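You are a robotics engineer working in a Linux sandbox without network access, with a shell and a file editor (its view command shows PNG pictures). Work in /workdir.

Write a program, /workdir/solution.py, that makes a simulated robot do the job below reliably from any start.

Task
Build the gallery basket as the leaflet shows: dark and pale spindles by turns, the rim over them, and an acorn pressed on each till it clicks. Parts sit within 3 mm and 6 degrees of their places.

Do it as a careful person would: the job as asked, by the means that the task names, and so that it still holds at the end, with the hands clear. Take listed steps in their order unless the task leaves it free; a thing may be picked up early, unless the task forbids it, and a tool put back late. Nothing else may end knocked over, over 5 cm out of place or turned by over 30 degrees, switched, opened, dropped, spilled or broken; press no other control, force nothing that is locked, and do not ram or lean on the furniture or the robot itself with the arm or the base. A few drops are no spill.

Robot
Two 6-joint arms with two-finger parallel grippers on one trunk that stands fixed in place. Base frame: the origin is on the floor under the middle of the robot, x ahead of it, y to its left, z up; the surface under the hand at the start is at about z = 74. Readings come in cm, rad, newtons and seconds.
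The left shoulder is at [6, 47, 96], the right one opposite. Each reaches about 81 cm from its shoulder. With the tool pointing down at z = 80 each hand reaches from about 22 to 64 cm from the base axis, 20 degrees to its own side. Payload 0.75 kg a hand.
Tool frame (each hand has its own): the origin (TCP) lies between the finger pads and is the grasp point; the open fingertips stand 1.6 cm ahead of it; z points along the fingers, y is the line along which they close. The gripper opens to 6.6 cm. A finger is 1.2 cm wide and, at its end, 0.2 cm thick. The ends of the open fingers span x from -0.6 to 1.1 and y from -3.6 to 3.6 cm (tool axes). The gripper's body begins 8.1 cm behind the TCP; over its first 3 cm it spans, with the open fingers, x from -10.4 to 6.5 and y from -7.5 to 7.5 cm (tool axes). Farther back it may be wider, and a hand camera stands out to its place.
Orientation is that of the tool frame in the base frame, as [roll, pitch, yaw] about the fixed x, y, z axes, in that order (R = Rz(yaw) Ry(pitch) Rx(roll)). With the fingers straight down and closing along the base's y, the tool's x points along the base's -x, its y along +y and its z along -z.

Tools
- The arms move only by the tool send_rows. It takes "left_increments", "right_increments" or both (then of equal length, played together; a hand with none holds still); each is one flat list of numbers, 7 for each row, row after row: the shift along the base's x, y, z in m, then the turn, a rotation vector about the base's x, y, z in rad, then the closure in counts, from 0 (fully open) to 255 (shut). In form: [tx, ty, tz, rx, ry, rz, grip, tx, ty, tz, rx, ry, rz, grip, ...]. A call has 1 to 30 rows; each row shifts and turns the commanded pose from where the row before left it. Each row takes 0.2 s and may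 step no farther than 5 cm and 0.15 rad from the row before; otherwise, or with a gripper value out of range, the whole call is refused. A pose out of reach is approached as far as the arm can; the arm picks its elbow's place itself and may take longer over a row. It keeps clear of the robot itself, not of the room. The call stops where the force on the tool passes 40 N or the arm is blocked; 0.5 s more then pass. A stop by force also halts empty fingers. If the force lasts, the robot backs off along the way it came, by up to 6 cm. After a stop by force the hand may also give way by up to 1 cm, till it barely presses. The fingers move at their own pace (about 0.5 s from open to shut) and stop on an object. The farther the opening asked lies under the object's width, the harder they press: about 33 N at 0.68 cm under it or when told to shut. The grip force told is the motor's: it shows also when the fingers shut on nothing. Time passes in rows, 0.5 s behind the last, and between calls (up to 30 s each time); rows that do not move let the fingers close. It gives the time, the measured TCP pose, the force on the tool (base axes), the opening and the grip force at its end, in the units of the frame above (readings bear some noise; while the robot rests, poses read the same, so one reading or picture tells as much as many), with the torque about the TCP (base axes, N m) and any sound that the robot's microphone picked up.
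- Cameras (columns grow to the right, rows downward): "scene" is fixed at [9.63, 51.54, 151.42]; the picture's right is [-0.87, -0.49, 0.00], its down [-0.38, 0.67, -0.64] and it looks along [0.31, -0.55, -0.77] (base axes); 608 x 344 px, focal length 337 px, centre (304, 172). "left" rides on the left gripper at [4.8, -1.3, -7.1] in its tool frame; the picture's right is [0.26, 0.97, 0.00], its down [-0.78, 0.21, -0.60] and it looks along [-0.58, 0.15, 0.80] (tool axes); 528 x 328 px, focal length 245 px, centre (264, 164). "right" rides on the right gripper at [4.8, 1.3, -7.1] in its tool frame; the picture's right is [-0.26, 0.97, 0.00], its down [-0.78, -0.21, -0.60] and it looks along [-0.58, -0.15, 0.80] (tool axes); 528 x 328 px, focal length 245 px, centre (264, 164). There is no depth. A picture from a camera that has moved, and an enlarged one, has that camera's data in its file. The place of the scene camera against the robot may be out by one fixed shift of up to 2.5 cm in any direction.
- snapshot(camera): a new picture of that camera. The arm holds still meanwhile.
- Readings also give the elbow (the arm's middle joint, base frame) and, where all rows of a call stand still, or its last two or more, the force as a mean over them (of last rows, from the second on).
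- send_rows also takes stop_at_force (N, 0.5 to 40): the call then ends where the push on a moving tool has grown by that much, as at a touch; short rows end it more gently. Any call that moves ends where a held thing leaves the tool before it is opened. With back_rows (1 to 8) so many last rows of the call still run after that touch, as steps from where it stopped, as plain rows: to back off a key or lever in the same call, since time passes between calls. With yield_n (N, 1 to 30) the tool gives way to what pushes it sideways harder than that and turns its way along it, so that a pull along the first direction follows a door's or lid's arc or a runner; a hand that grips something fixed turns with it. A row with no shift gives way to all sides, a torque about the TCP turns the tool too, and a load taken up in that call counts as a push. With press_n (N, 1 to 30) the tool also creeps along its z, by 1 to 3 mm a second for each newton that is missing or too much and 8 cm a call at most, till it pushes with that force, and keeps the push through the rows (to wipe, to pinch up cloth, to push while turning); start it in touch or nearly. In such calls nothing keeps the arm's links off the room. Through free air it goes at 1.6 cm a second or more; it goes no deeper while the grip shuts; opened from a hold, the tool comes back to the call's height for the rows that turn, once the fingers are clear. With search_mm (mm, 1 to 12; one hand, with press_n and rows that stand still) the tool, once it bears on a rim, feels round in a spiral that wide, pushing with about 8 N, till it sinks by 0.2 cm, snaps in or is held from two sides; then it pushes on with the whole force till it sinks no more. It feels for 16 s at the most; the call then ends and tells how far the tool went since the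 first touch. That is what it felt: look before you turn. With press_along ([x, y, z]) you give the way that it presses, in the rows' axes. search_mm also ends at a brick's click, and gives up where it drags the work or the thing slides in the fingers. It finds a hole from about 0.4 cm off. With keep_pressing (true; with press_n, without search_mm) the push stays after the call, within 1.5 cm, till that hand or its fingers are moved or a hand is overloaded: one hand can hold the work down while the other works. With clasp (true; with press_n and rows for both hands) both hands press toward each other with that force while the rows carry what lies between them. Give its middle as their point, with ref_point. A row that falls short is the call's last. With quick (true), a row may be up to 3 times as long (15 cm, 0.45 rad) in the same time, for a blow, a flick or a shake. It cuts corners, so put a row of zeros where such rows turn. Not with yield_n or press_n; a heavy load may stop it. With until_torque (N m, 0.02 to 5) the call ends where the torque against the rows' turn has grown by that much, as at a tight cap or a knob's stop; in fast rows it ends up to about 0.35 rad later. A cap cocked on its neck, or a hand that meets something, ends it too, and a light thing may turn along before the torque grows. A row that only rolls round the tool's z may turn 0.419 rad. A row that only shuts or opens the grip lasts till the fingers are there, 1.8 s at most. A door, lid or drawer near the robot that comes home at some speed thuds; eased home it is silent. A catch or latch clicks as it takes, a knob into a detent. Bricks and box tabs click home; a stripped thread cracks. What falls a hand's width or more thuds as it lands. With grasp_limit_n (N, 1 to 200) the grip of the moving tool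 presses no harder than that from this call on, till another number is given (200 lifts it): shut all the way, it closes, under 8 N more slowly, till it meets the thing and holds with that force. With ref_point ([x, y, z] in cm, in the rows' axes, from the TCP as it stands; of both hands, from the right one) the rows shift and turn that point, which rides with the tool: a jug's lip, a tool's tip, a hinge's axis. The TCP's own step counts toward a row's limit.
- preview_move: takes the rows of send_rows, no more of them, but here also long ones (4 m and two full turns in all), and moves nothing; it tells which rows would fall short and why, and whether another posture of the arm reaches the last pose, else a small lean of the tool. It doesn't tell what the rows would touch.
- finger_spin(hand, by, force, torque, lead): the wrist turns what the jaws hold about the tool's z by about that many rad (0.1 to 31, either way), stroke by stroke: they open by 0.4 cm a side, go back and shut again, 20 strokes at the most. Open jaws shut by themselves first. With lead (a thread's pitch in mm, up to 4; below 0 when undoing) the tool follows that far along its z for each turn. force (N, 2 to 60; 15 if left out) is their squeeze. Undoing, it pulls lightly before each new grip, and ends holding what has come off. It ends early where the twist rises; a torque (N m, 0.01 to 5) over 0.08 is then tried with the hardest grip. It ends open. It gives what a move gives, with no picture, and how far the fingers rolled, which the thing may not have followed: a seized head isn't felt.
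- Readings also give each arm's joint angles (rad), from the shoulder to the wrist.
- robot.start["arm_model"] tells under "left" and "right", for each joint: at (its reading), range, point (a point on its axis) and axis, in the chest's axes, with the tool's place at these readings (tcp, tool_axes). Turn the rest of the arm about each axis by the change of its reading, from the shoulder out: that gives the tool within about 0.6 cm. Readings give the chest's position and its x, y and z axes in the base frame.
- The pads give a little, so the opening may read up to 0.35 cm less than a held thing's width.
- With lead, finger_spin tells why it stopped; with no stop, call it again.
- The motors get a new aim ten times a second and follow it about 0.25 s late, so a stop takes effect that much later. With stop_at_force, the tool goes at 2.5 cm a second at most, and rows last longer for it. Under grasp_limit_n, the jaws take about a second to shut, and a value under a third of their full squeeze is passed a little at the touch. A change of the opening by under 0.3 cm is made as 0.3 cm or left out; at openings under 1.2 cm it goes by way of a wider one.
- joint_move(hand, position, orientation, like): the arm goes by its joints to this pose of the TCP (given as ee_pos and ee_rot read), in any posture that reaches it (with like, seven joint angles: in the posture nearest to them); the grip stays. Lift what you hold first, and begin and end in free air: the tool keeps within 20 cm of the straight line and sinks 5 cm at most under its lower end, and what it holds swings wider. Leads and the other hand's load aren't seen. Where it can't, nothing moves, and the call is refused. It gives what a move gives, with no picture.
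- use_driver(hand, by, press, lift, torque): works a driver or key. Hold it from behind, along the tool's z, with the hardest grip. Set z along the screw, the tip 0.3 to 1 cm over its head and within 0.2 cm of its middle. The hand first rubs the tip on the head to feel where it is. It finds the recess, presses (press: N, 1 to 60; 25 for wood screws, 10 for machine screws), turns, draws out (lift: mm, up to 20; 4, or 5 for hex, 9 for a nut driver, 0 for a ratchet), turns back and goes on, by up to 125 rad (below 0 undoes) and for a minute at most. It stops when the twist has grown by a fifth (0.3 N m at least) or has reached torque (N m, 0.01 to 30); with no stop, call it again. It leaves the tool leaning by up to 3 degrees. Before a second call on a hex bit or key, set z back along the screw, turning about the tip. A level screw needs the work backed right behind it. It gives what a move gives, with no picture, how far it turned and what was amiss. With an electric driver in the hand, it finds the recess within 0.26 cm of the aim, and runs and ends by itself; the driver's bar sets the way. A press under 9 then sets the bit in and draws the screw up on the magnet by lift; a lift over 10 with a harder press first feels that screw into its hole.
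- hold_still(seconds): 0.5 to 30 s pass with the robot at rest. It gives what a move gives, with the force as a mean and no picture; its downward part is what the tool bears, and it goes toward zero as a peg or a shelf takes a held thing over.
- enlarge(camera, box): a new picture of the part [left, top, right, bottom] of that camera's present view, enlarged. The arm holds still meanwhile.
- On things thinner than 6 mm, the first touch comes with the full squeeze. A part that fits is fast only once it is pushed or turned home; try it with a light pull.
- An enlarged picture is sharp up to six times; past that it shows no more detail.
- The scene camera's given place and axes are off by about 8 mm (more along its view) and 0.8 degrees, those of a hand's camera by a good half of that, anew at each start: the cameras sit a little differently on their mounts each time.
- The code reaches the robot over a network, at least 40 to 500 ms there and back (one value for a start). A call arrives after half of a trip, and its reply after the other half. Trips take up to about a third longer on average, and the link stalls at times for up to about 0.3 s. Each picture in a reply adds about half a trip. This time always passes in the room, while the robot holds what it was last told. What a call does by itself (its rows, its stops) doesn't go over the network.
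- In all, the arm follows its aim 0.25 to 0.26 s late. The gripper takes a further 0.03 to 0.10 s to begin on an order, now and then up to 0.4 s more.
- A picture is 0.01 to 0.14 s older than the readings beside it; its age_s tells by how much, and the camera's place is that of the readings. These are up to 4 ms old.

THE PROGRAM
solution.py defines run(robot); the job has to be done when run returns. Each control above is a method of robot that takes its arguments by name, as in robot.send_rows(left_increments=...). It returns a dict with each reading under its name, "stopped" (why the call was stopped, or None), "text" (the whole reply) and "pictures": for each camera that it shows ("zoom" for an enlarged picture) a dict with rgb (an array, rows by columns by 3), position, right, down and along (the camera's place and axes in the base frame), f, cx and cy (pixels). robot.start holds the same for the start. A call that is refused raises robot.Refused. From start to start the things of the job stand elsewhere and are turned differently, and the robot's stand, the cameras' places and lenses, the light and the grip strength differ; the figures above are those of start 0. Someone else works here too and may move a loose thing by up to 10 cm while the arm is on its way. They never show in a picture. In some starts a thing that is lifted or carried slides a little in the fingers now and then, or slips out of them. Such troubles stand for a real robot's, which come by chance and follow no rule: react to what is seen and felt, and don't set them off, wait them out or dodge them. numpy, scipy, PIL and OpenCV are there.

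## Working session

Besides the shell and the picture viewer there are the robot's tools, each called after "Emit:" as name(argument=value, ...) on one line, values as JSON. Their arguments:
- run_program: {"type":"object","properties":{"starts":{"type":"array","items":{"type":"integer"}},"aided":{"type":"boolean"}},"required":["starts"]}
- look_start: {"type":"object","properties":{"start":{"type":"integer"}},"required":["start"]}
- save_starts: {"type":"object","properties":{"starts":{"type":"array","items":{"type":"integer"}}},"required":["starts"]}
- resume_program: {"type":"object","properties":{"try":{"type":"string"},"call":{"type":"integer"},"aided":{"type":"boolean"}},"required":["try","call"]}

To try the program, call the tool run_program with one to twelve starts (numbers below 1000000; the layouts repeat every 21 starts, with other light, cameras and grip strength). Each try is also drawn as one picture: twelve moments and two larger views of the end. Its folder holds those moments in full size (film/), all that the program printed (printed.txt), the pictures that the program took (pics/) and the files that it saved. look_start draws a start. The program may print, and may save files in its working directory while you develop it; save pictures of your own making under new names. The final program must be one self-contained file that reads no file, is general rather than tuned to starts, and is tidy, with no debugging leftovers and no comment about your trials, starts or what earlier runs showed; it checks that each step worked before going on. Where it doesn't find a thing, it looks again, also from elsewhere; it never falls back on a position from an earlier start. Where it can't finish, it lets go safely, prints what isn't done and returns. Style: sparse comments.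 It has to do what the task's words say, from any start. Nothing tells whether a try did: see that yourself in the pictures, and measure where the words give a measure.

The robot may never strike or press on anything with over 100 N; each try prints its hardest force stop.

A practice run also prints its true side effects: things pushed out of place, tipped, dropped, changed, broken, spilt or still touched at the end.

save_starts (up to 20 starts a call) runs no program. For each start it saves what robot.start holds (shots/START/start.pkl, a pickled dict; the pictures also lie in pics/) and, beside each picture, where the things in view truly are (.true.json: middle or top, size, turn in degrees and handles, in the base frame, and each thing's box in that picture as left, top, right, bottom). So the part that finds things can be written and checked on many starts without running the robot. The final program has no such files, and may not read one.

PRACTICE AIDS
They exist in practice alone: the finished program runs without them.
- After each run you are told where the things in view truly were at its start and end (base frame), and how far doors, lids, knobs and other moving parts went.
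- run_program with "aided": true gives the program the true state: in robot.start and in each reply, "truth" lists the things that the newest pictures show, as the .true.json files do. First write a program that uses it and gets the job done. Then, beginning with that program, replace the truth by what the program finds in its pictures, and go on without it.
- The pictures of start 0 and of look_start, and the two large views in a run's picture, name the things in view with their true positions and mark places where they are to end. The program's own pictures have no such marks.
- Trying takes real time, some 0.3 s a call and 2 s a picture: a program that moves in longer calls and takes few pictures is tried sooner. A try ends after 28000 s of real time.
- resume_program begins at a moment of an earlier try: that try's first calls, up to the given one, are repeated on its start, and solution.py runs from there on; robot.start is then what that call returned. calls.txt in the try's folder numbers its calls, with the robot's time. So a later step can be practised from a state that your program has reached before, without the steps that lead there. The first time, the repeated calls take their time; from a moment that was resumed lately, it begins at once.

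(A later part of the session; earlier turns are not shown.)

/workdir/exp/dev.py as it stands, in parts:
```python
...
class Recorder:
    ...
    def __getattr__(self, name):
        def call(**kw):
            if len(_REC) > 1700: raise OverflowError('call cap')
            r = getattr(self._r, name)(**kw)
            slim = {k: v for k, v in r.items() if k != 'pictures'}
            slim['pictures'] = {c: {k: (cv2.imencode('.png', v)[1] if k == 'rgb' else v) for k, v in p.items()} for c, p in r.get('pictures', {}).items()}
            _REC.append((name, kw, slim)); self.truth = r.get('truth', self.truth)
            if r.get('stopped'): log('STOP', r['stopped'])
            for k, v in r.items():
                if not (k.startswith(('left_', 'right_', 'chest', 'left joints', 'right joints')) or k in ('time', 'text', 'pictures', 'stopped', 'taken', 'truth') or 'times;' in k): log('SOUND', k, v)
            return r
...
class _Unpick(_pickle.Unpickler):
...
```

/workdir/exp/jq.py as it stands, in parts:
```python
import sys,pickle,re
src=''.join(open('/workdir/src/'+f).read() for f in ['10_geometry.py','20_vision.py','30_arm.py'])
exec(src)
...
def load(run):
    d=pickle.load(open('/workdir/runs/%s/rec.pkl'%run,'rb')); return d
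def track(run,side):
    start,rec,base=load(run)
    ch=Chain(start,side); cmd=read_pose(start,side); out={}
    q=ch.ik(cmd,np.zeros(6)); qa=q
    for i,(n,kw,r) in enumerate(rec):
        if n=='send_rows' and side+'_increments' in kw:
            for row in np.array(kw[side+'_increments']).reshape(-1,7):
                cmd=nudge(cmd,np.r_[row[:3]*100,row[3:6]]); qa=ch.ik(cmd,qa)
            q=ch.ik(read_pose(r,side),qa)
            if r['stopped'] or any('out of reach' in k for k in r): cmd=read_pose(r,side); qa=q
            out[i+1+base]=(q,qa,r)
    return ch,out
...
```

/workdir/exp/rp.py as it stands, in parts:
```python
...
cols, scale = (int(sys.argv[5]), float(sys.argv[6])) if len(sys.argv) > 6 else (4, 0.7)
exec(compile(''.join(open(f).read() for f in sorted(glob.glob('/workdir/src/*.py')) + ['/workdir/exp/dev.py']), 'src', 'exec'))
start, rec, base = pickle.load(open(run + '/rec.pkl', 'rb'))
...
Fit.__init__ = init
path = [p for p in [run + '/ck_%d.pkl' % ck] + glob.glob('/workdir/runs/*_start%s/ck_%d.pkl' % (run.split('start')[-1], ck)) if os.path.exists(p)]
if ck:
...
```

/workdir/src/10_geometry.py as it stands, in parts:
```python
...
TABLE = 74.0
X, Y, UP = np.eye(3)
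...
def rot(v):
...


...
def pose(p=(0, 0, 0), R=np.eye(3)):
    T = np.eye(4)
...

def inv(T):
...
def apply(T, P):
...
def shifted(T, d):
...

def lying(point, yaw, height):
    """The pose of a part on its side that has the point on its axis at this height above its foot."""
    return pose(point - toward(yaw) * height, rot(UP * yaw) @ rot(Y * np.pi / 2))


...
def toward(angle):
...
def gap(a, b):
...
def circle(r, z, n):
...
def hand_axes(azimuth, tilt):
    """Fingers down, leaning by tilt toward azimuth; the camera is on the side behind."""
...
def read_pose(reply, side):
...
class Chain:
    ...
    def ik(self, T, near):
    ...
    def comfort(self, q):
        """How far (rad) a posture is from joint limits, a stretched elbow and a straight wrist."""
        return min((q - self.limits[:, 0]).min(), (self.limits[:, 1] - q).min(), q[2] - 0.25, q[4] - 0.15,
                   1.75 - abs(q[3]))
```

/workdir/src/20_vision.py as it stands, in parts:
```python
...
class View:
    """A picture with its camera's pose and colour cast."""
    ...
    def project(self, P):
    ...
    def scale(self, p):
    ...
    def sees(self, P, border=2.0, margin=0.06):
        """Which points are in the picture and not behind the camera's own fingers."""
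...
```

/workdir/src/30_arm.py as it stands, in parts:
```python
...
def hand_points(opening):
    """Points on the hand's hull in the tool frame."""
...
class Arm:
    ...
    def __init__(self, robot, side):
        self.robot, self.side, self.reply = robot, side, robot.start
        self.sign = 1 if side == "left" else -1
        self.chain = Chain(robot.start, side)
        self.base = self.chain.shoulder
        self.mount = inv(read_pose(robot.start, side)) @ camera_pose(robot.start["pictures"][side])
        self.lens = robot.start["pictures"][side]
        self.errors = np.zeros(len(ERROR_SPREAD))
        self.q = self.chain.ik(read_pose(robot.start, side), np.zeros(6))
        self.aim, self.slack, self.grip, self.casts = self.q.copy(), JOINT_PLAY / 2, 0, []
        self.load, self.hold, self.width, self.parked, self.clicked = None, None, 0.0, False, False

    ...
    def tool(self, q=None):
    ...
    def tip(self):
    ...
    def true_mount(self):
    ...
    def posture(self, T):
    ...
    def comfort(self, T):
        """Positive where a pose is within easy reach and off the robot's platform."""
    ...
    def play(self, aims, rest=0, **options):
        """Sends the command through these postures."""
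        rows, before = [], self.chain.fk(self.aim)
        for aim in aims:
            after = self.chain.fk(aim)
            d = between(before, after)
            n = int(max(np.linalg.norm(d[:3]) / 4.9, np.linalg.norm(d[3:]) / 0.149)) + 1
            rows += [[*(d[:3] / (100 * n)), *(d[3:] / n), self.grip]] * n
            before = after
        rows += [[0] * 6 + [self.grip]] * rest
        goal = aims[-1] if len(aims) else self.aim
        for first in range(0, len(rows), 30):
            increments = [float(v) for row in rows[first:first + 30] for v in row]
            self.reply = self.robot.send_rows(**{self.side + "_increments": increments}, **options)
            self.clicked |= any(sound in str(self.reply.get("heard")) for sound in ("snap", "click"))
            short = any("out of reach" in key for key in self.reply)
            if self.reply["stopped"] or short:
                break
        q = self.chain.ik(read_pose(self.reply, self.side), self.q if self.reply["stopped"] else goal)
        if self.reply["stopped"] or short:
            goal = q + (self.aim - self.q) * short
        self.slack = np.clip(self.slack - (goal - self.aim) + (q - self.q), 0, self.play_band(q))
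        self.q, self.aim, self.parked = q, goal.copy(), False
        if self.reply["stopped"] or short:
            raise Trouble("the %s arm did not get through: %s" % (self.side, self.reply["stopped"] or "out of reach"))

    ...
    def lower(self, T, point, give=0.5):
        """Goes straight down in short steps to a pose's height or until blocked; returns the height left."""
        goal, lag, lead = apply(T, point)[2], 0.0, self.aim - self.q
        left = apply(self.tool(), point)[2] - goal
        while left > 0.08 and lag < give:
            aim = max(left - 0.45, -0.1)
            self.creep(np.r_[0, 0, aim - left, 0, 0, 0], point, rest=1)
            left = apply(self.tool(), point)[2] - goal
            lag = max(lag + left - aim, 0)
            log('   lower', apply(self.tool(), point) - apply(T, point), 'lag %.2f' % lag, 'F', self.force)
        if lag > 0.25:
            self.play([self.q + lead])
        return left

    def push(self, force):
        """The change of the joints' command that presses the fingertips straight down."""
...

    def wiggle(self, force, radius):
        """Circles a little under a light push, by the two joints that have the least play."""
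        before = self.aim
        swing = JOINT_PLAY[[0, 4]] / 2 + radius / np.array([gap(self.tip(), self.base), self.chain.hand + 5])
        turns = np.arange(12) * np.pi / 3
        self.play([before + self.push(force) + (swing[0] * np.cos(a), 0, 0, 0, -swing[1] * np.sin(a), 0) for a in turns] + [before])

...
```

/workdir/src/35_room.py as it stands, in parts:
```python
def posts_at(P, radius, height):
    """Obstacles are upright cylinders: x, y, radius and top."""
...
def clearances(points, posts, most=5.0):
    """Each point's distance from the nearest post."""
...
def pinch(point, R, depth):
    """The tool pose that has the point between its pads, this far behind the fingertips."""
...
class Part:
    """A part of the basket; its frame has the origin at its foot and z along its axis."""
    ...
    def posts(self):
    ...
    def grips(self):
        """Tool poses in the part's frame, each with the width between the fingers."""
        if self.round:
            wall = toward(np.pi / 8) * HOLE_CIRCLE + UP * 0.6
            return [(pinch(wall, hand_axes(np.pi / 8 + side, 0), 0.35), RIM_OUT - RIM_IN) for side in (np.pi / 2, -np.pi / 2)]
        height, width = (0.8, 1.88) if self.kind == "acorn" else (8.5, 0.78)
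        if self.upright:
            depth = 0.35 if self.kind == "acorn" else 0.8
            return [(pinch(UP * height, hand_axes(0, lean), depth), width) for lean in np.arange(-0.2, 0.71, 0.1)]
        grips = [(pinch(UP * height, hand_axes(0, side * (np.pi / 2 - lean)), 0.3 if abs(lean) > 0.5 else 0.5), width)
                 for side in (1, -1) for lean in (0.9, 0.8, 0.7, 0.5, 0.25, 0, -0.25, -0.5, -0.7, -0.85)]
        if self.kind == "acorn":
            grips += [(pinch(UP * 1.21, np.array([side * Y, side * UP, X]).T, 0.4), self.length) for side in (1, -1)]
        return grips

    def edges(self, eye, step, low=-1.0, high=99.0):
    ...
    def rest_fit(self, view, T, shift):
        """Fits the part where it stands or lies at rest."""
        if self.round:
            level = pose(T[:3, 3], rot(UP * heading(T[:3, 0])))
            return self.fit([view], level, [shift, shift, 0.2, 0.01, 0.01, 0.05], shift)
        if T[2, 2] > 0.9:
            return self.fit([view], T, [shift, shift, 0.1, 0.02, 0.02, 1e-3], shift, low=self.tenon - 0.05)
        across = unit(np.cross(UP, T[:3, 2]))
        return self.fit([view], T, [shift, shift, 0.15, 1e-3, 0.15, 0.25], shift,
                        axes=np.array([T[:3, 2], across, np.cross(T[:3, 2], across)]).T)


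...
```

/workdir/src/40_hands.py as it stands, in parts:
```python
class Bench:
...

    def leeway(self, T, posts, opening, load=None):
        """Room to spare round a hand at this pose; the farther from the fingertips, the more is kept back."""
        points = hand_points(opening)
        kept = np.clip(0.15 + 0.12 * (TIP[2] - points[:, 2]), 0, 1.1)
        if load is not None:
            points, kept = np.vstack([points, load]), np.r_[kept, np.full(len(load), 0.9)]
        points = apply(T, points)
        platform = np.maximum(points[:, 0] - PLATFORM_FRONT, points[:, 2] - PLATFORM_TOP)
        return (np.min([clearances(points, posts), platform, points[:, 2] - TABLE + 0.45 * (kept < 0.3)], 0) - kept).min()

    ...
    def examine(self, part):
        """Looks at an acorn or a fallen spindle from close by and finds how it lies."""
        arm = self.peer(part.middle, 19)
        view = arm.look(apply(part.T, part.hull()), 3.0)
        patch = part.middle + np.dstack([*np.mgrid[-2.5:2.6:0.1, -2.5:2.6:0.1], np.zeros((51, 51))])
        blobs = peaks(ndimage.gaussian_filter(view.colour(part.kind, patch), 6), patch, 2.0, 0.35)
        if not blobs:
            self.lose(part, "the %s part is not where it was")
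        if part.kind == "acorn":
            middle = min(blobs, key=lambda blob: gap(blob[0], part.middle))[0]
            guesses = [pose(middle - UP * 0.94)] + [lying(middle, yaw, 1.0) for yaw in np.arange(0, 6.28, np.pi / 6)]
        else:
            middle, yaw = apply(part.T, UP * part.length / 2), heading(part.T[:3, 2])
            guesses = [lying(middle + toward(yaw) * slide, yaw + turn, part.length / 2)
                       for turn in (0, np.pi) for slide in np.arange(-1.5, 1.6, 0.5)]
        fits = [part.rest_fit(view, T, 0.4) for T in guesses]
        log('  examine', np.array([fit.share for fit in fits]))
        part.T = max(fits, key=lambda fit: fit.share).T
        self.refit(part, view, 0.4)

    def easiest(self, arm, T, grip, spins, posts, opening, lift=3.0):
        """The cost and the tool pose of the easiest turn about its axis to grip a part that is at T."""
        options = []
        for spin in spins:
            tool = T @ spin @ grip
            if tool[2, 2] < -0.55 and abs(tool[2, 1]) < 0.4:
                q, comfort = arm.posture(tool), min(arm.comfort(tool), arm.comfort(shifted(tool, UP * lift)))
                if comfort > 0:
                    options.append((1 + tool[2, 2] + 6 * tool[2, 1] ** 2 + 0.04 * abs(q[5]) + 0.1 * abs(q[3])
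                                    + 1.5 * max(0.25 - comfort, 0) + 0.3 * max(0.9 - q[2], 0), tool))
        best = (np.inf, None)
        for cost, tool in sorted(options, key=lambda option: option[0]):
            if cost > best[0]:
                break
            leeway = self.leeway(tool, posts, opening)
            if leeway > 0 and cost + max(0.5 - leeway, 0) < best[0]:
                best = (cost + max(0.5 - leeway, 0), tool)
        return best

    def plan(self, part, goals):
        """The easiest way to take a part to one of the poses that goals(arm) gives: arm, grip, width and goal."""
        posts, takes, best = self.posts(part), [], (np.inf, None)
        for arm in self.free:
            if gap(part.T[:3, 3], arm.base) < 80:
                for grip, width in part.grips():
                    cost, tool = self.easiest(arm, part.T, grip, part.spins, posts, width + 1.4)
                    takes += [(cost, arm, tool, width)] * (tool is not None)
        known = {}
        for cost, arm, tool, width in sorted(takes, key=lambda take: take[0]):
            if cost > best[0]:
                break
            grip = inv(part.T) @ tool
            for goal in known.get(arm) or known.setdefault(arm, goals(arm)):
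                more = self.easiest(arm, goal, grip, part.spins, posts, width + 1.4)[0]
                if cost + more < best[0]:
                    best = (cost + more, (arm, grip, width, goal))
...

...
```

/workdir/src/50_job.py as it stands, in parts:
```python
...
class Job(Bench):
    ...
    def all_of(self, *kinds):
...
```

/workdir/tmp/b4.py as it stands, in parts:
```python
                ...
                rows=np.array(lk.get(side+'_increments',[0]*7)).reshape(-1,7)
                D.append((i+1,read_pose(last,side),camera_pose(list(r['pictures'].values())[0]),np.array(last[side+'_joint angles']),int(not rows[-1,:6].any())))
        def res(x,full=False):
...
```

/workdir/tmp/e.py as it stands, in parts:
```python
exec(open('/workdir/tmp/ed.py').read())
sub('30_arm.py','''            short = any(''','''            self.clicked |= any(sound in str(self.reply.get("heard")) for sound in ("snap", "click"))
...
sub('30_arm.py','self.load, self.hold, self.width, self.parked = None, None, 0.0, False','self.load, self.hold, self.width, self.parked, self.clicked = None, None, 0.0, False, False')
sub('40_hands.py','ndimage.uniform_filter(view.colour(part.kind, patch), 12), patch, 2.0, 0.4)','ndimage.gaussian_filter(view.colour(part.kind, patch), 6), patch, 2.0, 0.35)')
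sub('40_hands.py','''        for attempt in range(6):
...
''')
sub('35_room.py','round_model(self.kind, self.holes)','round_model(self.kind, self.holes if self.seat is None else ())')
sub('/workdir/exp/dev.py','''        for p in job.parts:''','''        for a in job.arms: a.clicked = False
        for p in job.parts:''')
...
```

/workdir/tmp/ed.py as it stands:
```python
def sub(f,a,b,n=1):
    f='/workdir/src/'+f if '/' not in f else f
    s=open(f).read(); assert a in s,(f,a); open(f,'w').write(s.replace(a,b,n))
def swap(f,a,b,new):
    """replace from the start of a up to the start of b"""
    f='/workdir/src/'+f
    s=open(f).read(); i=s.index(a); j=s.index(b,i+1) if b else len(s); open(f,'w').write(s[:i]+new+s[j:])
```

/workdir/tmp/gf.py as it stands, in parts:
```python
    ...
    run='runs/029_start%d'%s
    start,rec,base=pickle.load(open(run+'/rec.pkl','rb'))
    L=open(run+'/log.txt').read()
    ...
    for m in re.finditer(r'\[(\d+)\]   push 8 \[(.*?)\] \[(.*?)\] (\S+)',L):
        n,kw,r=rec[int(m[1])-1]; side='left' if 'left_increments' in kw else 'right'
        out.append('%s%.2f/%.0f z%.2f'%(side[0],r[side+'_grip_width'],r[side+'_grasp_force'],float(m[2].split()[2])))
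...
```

View /workdir/tmp/a.png

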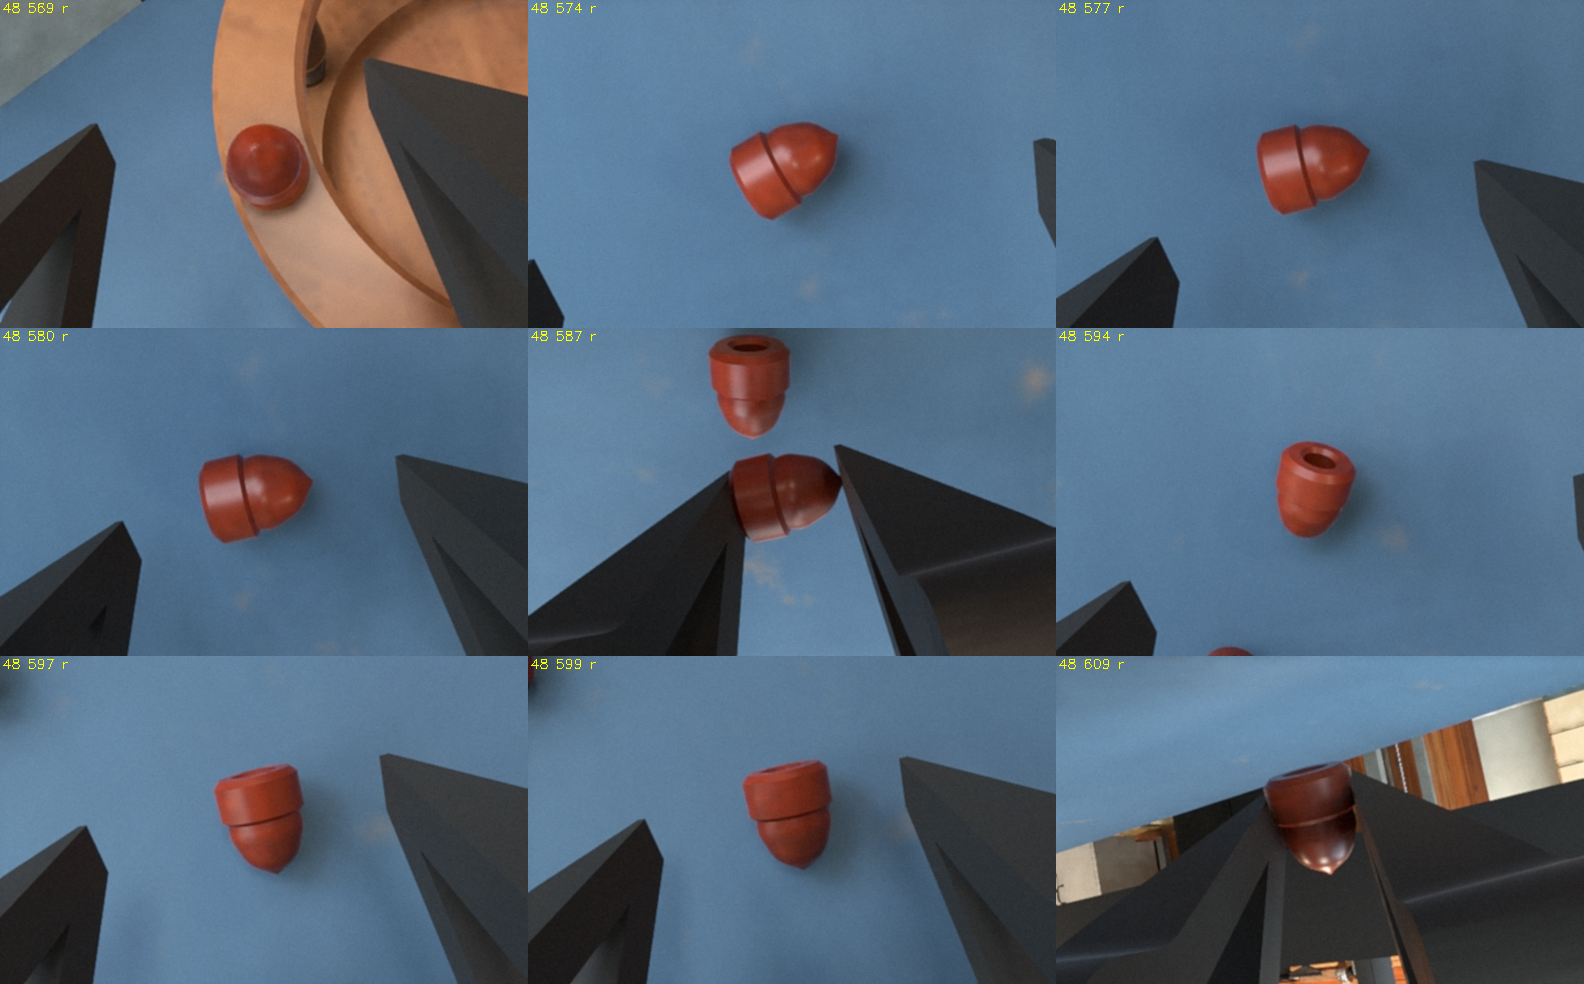

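```bash
cd /workdir; cat > exp/vw.py <<'E'
import sys, glob, pickle, os, re
os.chdir('/workdir/tmp')
exec(compile(''.join(open(f).read() for f in sorted(glob.glob('/workdir/src/*.py')) + ['/workdir/exp/dev.py']), 'src', 'exec'))
def log(*a): print(*a)
_C = {}
def recs(name):
    d = '/workdir/runs/' + name.replace('s', '_start')
    if d not in _C: _C.clear(); _C[d] = pickle.load(open(d + '/rec.pkl', 'rb'))
    return (d,) + _C[d]
def job_at(name, call):
    d = '/workdir/runs/' + name.replace('s', '_start')
    ck = max(n for n in (int(re.findall(r'ck_(\d+)', f)[0]) for f in glob.glob(d + '/ck_*.pkl')) if n <= call)
    u = _Unpick(open(d + '/ck_%d.pkl' % ck, 'rb')); u.robot = None
    job = u.load()
    for p in job.parts:
        for k, v in Part(p.kind, p.T).__dict__.items(): p.__dict__.setdefault(k, v)
    return job
def get(name, call, job=None):
    d, start, rec, base = recs(name)
    job = job or job_at(name, call)
    i = call - base - 1
    while not rec[i][2]['pictures']: i -= 1
    side = rec[i][1]['camera']; arm = getattr(job, side)
    p = dict(list(rec[i][2]['pictures'].values())[0]); p['rgb'] = cv2.imdecode(p['rgb'], 1)
    while rec[i][0] != 'send_rows' or side + '_increments' not in rec[i][1]: i -= 1
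    arm.reply = rec[i][2]; ja = arm.reply[side + '_joint angles']
    arm.q = arm.chain.ik(read_pose(arm.reply, side), np.array([0, 0, 0, ja[4], 0, ja[6]]) * -arm.sign)
    view = View(p, arm.tool() @ arm.true_mount(), arm.tool(), arm.opening, np.median(arm.casts or [np.zeros(3)], 0))
    view.arm, view.q = arm, arm.q
    return job, view
def draw(view, part, T, text=''):
    im = view.rgb[..., ::-1].copy()
    for P, N, k in part.edges(apply(inv(T), view.eye), 3 / view.scale(T[:3, 3])):
        P = apply(T, P)
        for uv in view.project(P[view.sees(P)]): cv2.circle(im, tuple(np.round(uv).astype(int)), 0, (0, 255, 0))
    cv2.putText(im, text, (2, 12), 0, 0.45, (0, 255, 255))
    return cv2.resize(im, (528, 328))
def sheet(ims, cols=3, scale=1):
    ims = ims + [np.zeros_like(ims[0])] * (-len(ims) % cols)
    cv2.imwrite('/workdir/tmp/a.png', cv2.resize(np.vstack([np.hstack(ims[k:k + cols]) for k in range(0, len(ims), cols)]), None, fx=scale, fy=scale, interpolation=cv2.INTER_AREA))
E
cat > tmp/t.py <<'E'
exec(open('/workdir/exp/vw.py').read())
ims=[]
for c in (594,597,599):
    job,v=get('029s48',c)
    part=min(job.all_of('acorn'),key=lambda p:gap(p.middle,(36,-20.4)))
    for tilt in (0,0.25):
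        T=lying(np.array([35.9,-20.4,74.94]),0.21,1.0)@pose(UP)@pose(R=rot(Y*tilt))@pose(-UP)
        fit=part.rest_fit(v,T,0.6); print(c,tilt,fit.T[:3,3],fit.T[:3,2],fit.share,fit.swell); ims.append(draw(v,part,fit.T))
sheet(ims,2)
E
python3 tmp/t.py
```

```text
594 0 [ 35.09 -20.58  75.27] [ 0.92  0.19 -0.34] 0.9925925925925926 -0.49627852058027105
594 0.25 [ 35.1  -20.58  75.26] [ 0.92  0.19 -0.35] 0.9927007299270073 -0.4453338209194574
597 0 [ 35.05 -20.64  75.08] [ 0.96  0.22 -0.19] 0.9421487603305785 -0.28578877464476987
597 0.25 [ 35.04 -20.64  75.08] [ 0.95  0.22 -0.2 ] 0.9327731092436975 -0.19189657515713313
599 0 [ 35.07 -20.6   75.1 ] [ 0.95  0.22 -0.21] 0.848 -0.4001073768733765
599 0.25 [ 35.06 -20.6   75.08] [ 0.95  0.22 -0.22] 0.8818897637795275 -0.25565685651008563
```

```bash
cd /workdir; git init -q 2>/dev/null; grep -B4 "where it lies" runs/029_start47/log.txt runs/029_start51/log.txt | grep -e "plan" -e search | sed -e 's/  */ /g' -e 's/array//g' | cut -c6-150 | uniq; grep -h -A9 "] search" runs/029_start51/log.txt | head -14| cut -c1-100; rm -rf .git; python3 exp/show.py 3 1 029s47:509,511,513,515 029s51:503,646,750,866,1078
```

```text
029_start47/log.txt-[513] plan acorn [53.62 -0.47 74.97] [0.78 0.63 0.02] cost inf None
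029_start51/log.txt-[503] plan acorn [62.08 -2.35 74.88] [ 0.53 -0.85 0.02] cost inf None
029_start51/log.txt-[645] plan acorn [62.09 -2.33 74.84] [ 0.56 -0.83 -0.02] cost inf None
029_start51/log.txt-[751] plan acorn [62.17 -2.29 74.8 ] [ 0.55 -0.83 -0.01] cost inf None
029_start51/log.txt-[867] plan acorn [62.14 -2.31 74.72] [ 0.53 -0.85 0.01] cost inf None
029_start51/log.txt-[1078] plan acorn [62.18 -2.3 74.73] [ 0.56 -0.83 -0.02] cost inf None
```

View /workdir/tmp/a.png

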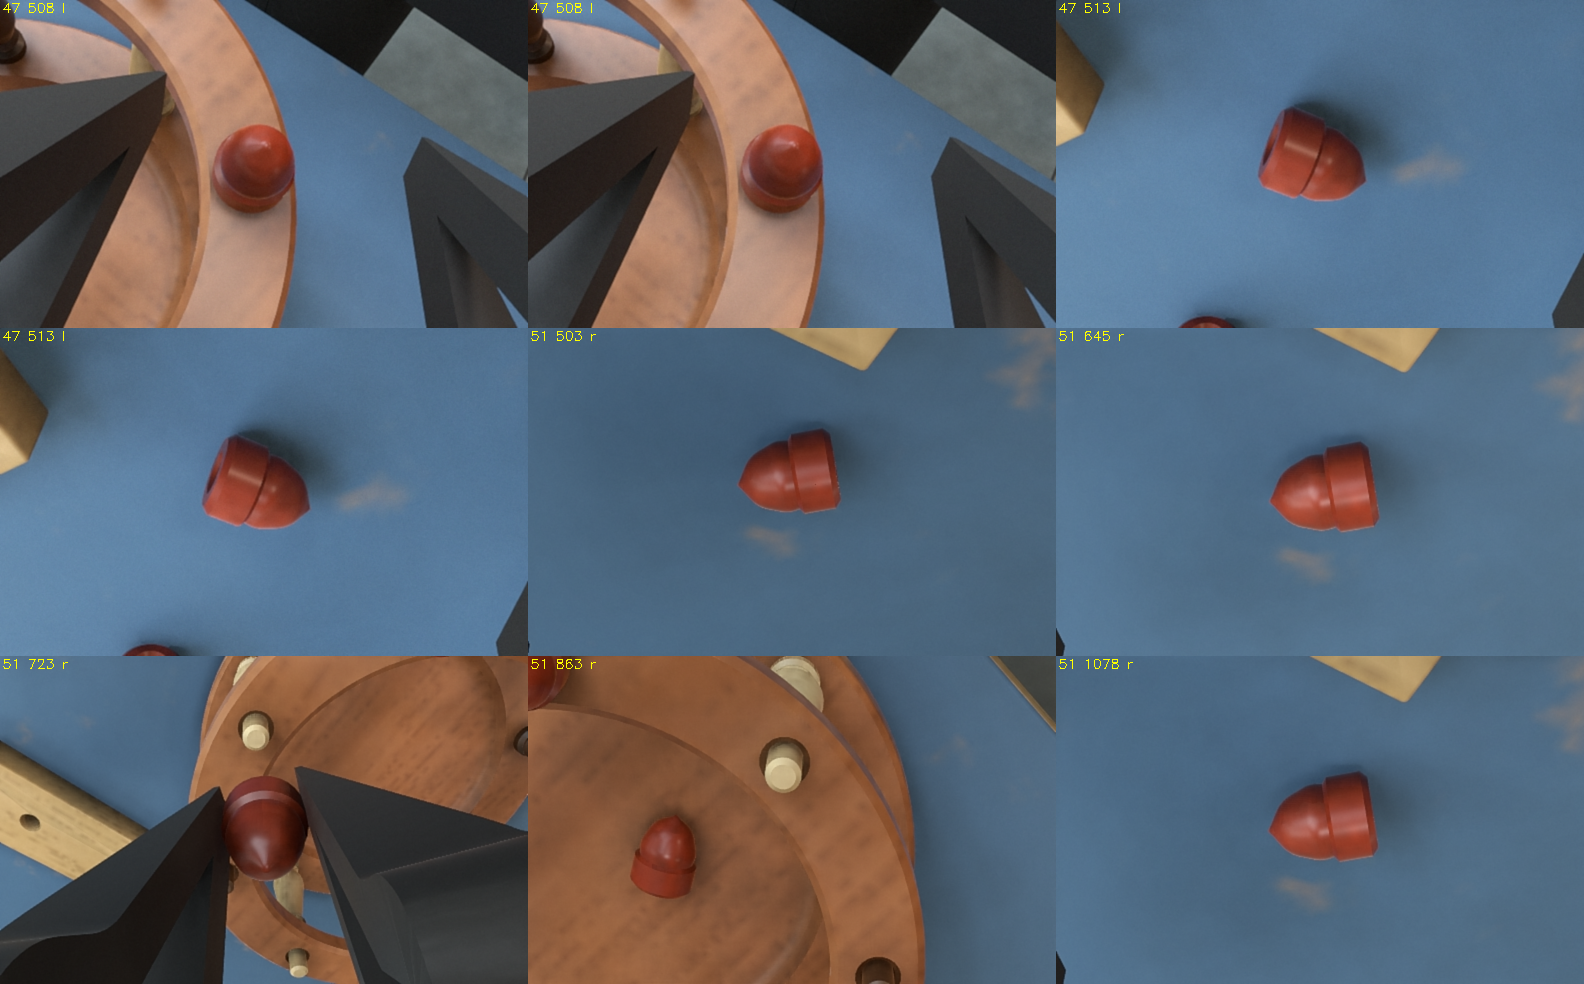

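```bash
cd /workdir; cat > tmp/t.py <<'E'
exec(open('/workdir/exp/vw.py').read())
for name,c,p in (('029s51',1080,(62.1,-2.3)),('029s47',515,(53.6,-.5))):
    job=job_at(name,c); part=min(job.all_of('acorn'),key=lambda a:gap(a.T[:3,3],p)); posts=job.posts(part)
    print(name,part.T[:3,3],part.T[:3,2],'dish',job.dish.T[:3,3],[a.T[:2,3].round(1).tolist() for a in job.all_of('acorn') if a.seat is None])
    for arm in job.arms:
        rows=[]
        for gi,(grip,width) in enumerate(part.grips()):
            for spin in part.spins:
                tool=part.T@spin@grip
                if tool[2,2]<-0.45:
                    cf=min(arm.comfort(tool),arm.comfort(shifted(tool,UP*3)))
                    if cf>-0.05: rows.append((job.leeway(tool,posts,width+1.4),job.leeway(tool,posts[:0],width+1.4),cf,gi,tool[2,1],*tool[:3,2]))
        print(arm.side,len(rows)); 
        if rows: print(np.array(sorted(rows,reverse=True)[:4]))
E
python3 tmp/t.py
```

```text
029s51 [62.18 -2.3  74.73] [ 0.56 -0.83 -0.02] dish [42.25 -0.96 73.95] [[46.0, -40.1], [41.8, -30.0], [62.2, -2.3]]
left 0
right 17
[[-1.04 -0.62  0.03  5.    0.64  0.53  0.37 -0.77]
 [-1.12 -0.71 -0.    4.    0.64  0.37  0.56 -0.74]
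 [-1.46 -0.85  0.03  5.    0.76  0.63  0.43 -0.65]
 [-1.48  0.29  0.03 21.    0.02  0.53  0.37 -0.77]]
029s47 [53.62 -0.47 74.97] [0.78 0.63 0.02] dish [35.43 -1.29 73.99] [[65.6, -18.4], [42.7, -32.4], [53.6, -0.5], [59.2, -6.0], [35.2, -24.4], [28.0, 24.1]]
left 42
[[ 0.03  0.14 -0.04  5.   -0.35  0.23 -0.26 -0.94]
 [-0.33 -0.13  0.15  5.   -0.5   0.33 -0.38 -0.86]
 [-0.38  0.69 -0.01 21.   -0.02  0.23 -0.26 -0.94]
 [-0.57 -0.23  0.08 14.    0.5   0.12 -0.53 -0.84]]
right 48
[[-0.04  0.24  0.14  7.    0.17  0.29  0.43 -0.86]
 [-0.06 -0.06  0.13  7.    0.34  0.2   0.54 -0.82]
 [-0.29 -0.29  0.11 17.   -0.5   0.11  0.65 -0.75]
 [-0.31 -0.31  0.1   7.    0.5   0.11  0.65 -0.75]]
```

```bash
cd /workdir; grep -h "] begin" runs/029_start*/log.txt | sed -e 's/  */ /g' | cut -c1-260; cat > tmp/t.py <<'E'
exec(open('/workdir/exp/vw.py').read())
for name,c,p in (('029s51',1080,(62.1,-2.3)),):
    job=job_at(name,c); part=min(job.all_of('acorn'),key=lambda a:gap(a.T[:3,3],p)); posts=job.posts(part)
    arm=job.right; print(arm.chain.upper,arm.chain.fore,arm.chain.hand,arm.base)
    for gi in (20,21):
        grip,width=part.grips()[gi]
        for spin in part.spins:
            tool=part.T@spin@grip
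            if -0.85<tool[2,2]<-0.35 and tool[0,2]>0:
                pts=hand_points(width+1.4); P=apply(tool,pts); c=clearances(P,posts)
                print(gi,tool[:3,2],'q',arm.posture(tool),'cf %.2f %.2f'%(arm.comfort(tool),arm.comfort(shifted(tool,UP*3))),'post %.2f'%c.min(),P[c.argmin()],pts[c.argmin()],'table %.2f'%(P[pts[:,2]<-5,2].min()-74))
    near=posts[gap(posts,(58,-8))<12]; print(len(near), near[near[:,3]>74.5][::6])
E
python3 tmp/t.py
```

```text
[63] begin dish [45.11 -5.37 74. ] rim [37.65 23.84 74. ] site [36.5 -1. 74. ] acorns [[52.0, -30.0], [40.4, -20.4], [49.2, -34.8], [42.0, -38.4], [29.6, -2.4], [31.2, -9.6], [38.4, -33.2], [40.8, -25.6]]
[61] begin dish [45.26 18.01 74. ] rim [41.29 44.58 74. ] site [37.5 -1. 74. ] acorns [[37.6, 4.8], [63.6, 14.4], [45.2, -12.8], [61.6, -8.4], [67.2, -22.4], [38.8, -11.2], [28.0, 0.4], [31.2, -24.0]]
[61] begin dish [49.66 -3.31 74. ] rim [36.56 20.54 74. ] site [37.5 -1. 74. ] acorns [[42.4, -15.6], [63.2, -8.0], [31.2, -2.0], [48.8, -19.2], [62.8, -2.4], [30.0, -12.8], [42.8, -20.4], [48.8, -28.8]]
[61] begin dish [43.48 7.44 74. ] rim [37.48 35.39 74. ] site [37.5 -1. 74. ] acorns [[47.6, -8.0], [60.4, 11.2], [58.4, -1.6], [36.4, -10.0], [45.2, -18.0], [36.8, -19.6], [38.0, -36.8], [30.0, -21.2]]
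[61] begin dish [49.22 6.72 74. ] rim [41.38 33.58 74. ] site [37.5 -1. 74. ] acorns [[73.2, -23.2], [65.2, 9.2], [42.0, -14.0], [46.0, -37.2], [35.6, -1.6], [45.2, 19.2], [32.4, 14.8], [27.6, 14.8]]
[61] begin dish [43.34 17.14 74. ] rim [29.1 38.73 74. ] site [34.5 -1. 74. ] acorns [[65.6, -18.4], [37.2, -9.2], [54.4, 0.4], [59.2, -6.0], [31.2, -13.6], [35.2, -24.4], [28.4, -1.2], [50.0, 1.2]]
[61] begin dish [37.73 12.05 74. ] rim [37.23 34.75 74. ] site [34.5 -1. 74. ] acorns [[42.4, -9.2], [35.2, -8.8], [58.8, -0.4], [56.4, 9.2], [28.0, -11.2], [37.2, -26.8], [30.4, -19.6], [27.2, -34.0]]
[61] begin dish [41.38 7.64 74. ] rim [29.21 34.91 74. ] site [34.5 -1. 74. ] acorns [[47.2, -8.0], [47.2, -13.2], [40.4, -10.0], [49.6, -22.8], [41.2, -28.4], [29.2, -5.6], [34.4, -6.8], [26.8, -12.4]]
[61] begin dish [36.76 12.11 74. ] rim [36.5 39.15 74. ] site [36.5 -1. 74. ] acorns [[46.8, -9.6], [50.4, 8.0], [40.8, -11.2], [43.6, -18.0], [32.4, -2.0], [52.0, -15.2], [36.8, -1.2], [46.4, -26.8]]
[61] begin dish [45.26 13.87 74. ] rim [42.77 38.97 74. ] site [41.5 -1. 74. ] acorns [[37.2, -13.6], [52.0, -28.0], [68.4, -30.8], [43.2, -2.8], [43.6, -17.2], [59.6, -25.6], [34.4, -32.4], [62.8, -3.2]]
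[61] begin dish [53.45 5.44 74. ] rim [43.81 35.86 74. ] site [41.5 1. 74. ] acorns [[66.8, 12.0], [46.8, -33.2], [40.4, -12.0], [66.4, -33.2], [34.8, -14.4], [44.8, -19.6], [38.4, 10.0], [36.0, -2.0]]
[61] begin dish [44.18 12.06 74. ] rim [33.15 42.13 74. ] site [31.5 4. 74. ] acorns [[62.4, -9.6], [46.8, -27.6], [39.6, -17.6], [33.2, -4.8], [28.4, 8.8], [36.4, -23.2], [35.2, -10.4], [39.6, 27.2]]
30.588863986751782 30.002608219953146 19.974148292230137 [  6.02 -47.01  95.99]
20 [ 0.53  0.37 -0.77] q [ 0.66  1.38  0.56 -0.06  0.5  -2.99] cf 0.04 0.05 post -0.63 [50.44 -2.61 82.44] [ -2.5  -7.6 -11. ] table 3.14
20 [ 0.63  0.43 -0.65] q [ 0.66  1.32  0.79 -0.29  0.17 -2.76] cf 0.02 0.06 post -0.79 [49.45 -3.24 80.6 ] [ -2.5  -7.6 -11. ] table 0.60
20 [ 0.71  0.49 -0.5 ] q [ 0.66  1.32  0.91  0.48 -0.15  2.76] cf -0.30 -0.27 post -0.66 [55.98 -4.96 75.28] [-2.62 -2.46 -4.8 ] table -2.36
21 [ 0.53  0.37 -0.77] q [ 0.66  1.39  0.52 -0.05  0.53  0.14] cf 0.03 0.09 post -0.38 [50.76 -2.4  82.76] [  2.5   7.6 -11. ] table 3.61
21 [ 0.63  0.43 -0.65] q [ 0.66  1.32  0.76 -0.26  0.19  0.35] cf 0.04 0.08 post -0.56 [49.72 -3.06 80.98] [  2.5   7.6 -11. ] table 1.93
21 [ 0.71  0.49 -0.5 ] q [ 0.66  1.31  0.9   0.52 -0.14 -0.43] cf -0.29 -0.26 post -0.77 [48.95 -3.54 79.01] [  2.5   7.6 -11. ] table 0.05
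95 [[ 53.   -18.     0.7   76.  ]
 [ 54.   -15.     0.7   76.  ]
 [ 54.    -9.     0.7   76.  ]
 [ 55.   -15.     0.7   76.  ]
 [ 55.    -9.     0.7   76.  ]
 [ 55.    -3.     0.7   76.  ]
 [ 56.   -14.     0.7   76.  ]
 [ 56.    -8.     0.7   76.  ]
 [ 57.   -19.     0.7   76.  ]
 [ 57.   -13.     0.7   76.  ]
 [ 57.    -7.     0.7   76.  ]
 [ 58.   -10.     0.7   76.  ]
 [ 58.    -4.     0.7   76.  ]
 [ 49.66  -3.84   1.3   75.74]
 [ 48.76  -5.09   1.3   83.24]
 [ 50.02  -0.79   0.4   84.14]]
```

```bash
cd /workdir; cp -r src tmp/src_029; cat > tmp/e1.py <<'E'
exec(open('/workdir/tmp/ed.py').read())
sub('35_room.py','[shift, shift, 0.15, 1e-3, 0.15, 0.25]','[shift, shift, 0.15, 1e-3, 0.05, 0.25]')
sub('10_geometry.py','''def lying(point, yaw, height):''','''def lying(point, yaw, height, droop=0.0):''')
sub('10_geometry.py','''    return pose(point - toward(yaw) * height, rot(UP * yaw) @ rot(Y * np.pi / 2))''',
'''    return pose(point, rot(UP * yaw) @ rot(Y * (np.pi / 2 + droop))) @ pose(-UP * height)''')
sub('10_geometry.py','''        return min((q - self.limits[:, 0]).min(), (self.limits[:, 1] - q).min(), q[2] - 0.25, q[4] - 0.15,
                   1.75 - abs(q[3]))''','''        return min((q - self.limits[:, 0]).min(), (self.limits[:, 1] - q).min(), 3 * (self.limits[1, 1] - 0.04 - q[1]),
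                   q[2] - 0.25, q[4] - 0.15, 1.75 - abs(q[3]))''')
# arm
sub('30_arm.py','self.parked, self.clicked = None, None, 0.0, False, False','self.parked, self.clicks = None, None, 0.0, False, 0')
sub('30_arm.py','''            self.clicked |= any(sound in str(self.reply.get("heard")) for sound in ("snap", "click"))
''','''            heard = str(self.reply.get("heard"))
            self.clicks += heard.count("snap") + heard.count("click") - heard.count("pop")
''')
sub('30_arm.py','''            aim = max(left - 0.45, -0.1)
''','''            aim = max(left - min(0.45, give + 0.1 - lag), -0.1)
''')
sub('30_arm.py','''    def wiggle(self''','''    def press(self, forces):
        """Presses down with these forces in turn, till something clicks or gives way."""
        before, start, clicks = self.aim, self.tip(), self.clicks
        taut = before + self.slack * (0, 0.8, 0.8, 0, 0, 0)
        for force in forces:
            self.play([taut + self.push(force)], rest=2)
            log('  push', force, self.tip() - start, self.force, self.opening)
            if self.clicks != clicks or gap(self.tip(), start) > 0.55 or start[2] - self.tip()[2] > 0.55:
                break
        self.play([before])

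    def wiggle(self''')
# parts
sub('35_room.py','''        height, width = (0.8, 1.88) if self.kind == "acorn" else (8.5, 0.78)
        if self.upright:
            depth = 0.35 if self.kind == "acorn" else 0.8
            return [(pinch(UP * height, hand_axes(0, lean), depth), width) for lean in np.arange(-0.2, 0.71, 0.1)]
''','''        height, width = (0.8, 1.88) if self.kind == "acorn" else (8.5, 0.78)
        if self.upright:
            return [(pinch(UP * height, hand_axes(0, lean), 0.47 - 0.3 * abs(lean) if self.kind == "acorn" else 0.8), width)
                    for lean in np.arange(-0.2, 0.71, 0.1)]
''')
# bench
sub('40_hands.py','def leeway(self, T, posts, opening, load=None):','def leeway(self, T, posts, opening, load=None, care=1.0):')
sub('40_hands.py','''points[:, 2] - TABLE + 0.45 * (kept < 0.3)], 0) - kept).min()''','''points[:, 2] - TABLE + 0.45 * care * (kept < 0.3)], 0)
                - kept * care).min()''')
sub('40_hands.py','''[lying(middle, yaw, 1.0) for yaw in np.arange(0, 6.28, np.pi / 6)]''','''[lying(middle, yaw, 1.0, droop) for droop in (0, 0.25)
                                                    for yaw in np.arange(0, 6.28, np.pi / 6)]''')
sub('40_hands.py','''        log('  examine', np.array([fit.share for fit in fits]))
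        part.T = max(fits, key=lambda fit: fit.share).T''','''        log('  examine', np.array([fit.share for fit in fits]))
        part.T = max(fits, key=lambda fit: fit.share + 0.3 * min(fit.T[2, 2], 0)).T''')
sub('40_hands.py','def easiest(self, arm, T, grip, spins, posts, opening, lift=3.0):','def easiest(self, arm, T, grip, spins, posts, opening, care=1.0):')
sub('40_hands.py','''arm.comfort(shifted(tool, UP * lift)))
                if comfort > 0:''','''arm.comfort(shifted(tool, UP * 3)))
                if comfort > 0.08 * (care - 1):''')
sub('40_hands.py','leeway = self.leeway(tool, posts, opening)','leeway = self.leeway(tool, posts, opening, care=care)')
sub('40_hands.py','def plan(self, part, goals):','def plan(self, part, goals, care=1.0):')
sub('40_hands.py','cost, tool = self.easiest(arm, part.T, grip, part.spins, posts, width + 1.4)','cost, tool = self.easiest(arm, part.T, grip, part.spins, posts, width + 1.4, care)')
E
python3 tmp/e1.py; cat > tmp/t.py <<'E'
exec(open('/workdir/exp/vw.py').read())
import time
job=job_at('029s51',1080); arm=job.right; posts=posts_at(np.array([0,0,0.]),1,1)
for care in (1,0.4):
  for d in (62,66,68,70,71,72,73,74,75):
    row=''
    t=time.time()
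    for a in np.arange(0,np.pi*2,np.pi/12):
        part=Part('acorn',lying(arm.base*(1,1,0)+toward(0.5)*d+UP*74.94,0.5+a,1.0))
        c=min(job.easiest(arm,part.T,g,part.spins,posts,w+1.4,care)[0] for g,w in part.grips())
        row+='#' if c<np.inf else '.'
    print(care,d,row,'%.2f'%((time.time()-t)/24))
E
python3 tmp/t.py
```

```text
1 62 ######################## 0.12
1 66 ######################## 0.12
1 68 ######################## 0.12
1 70 ###.#####.#####.#####.## 0.12
1 71 ###..###..#####..###..## 0.12
1 72 ##...###...###...###...# 0.12
1 73 ##....#....###....#....# 0.12
1 74 ........................ 0.11
1 75 ........................ 0.11
0.4 62 ######################## 0.13
0.4 66 ######################## 0.12
0.4 68 ######################## 0.12
0.4 70 ###.#####.#####.#####.## 0.12
0.4 71 ###..###..#####..###..## 0.11
0.4 72 ###..###..#####..###..## 0.11
0.4 73 ##....#....###....#....# 0.11
0.4 74 ........................ 0.11
0.4 75 ........................ 0.10
```

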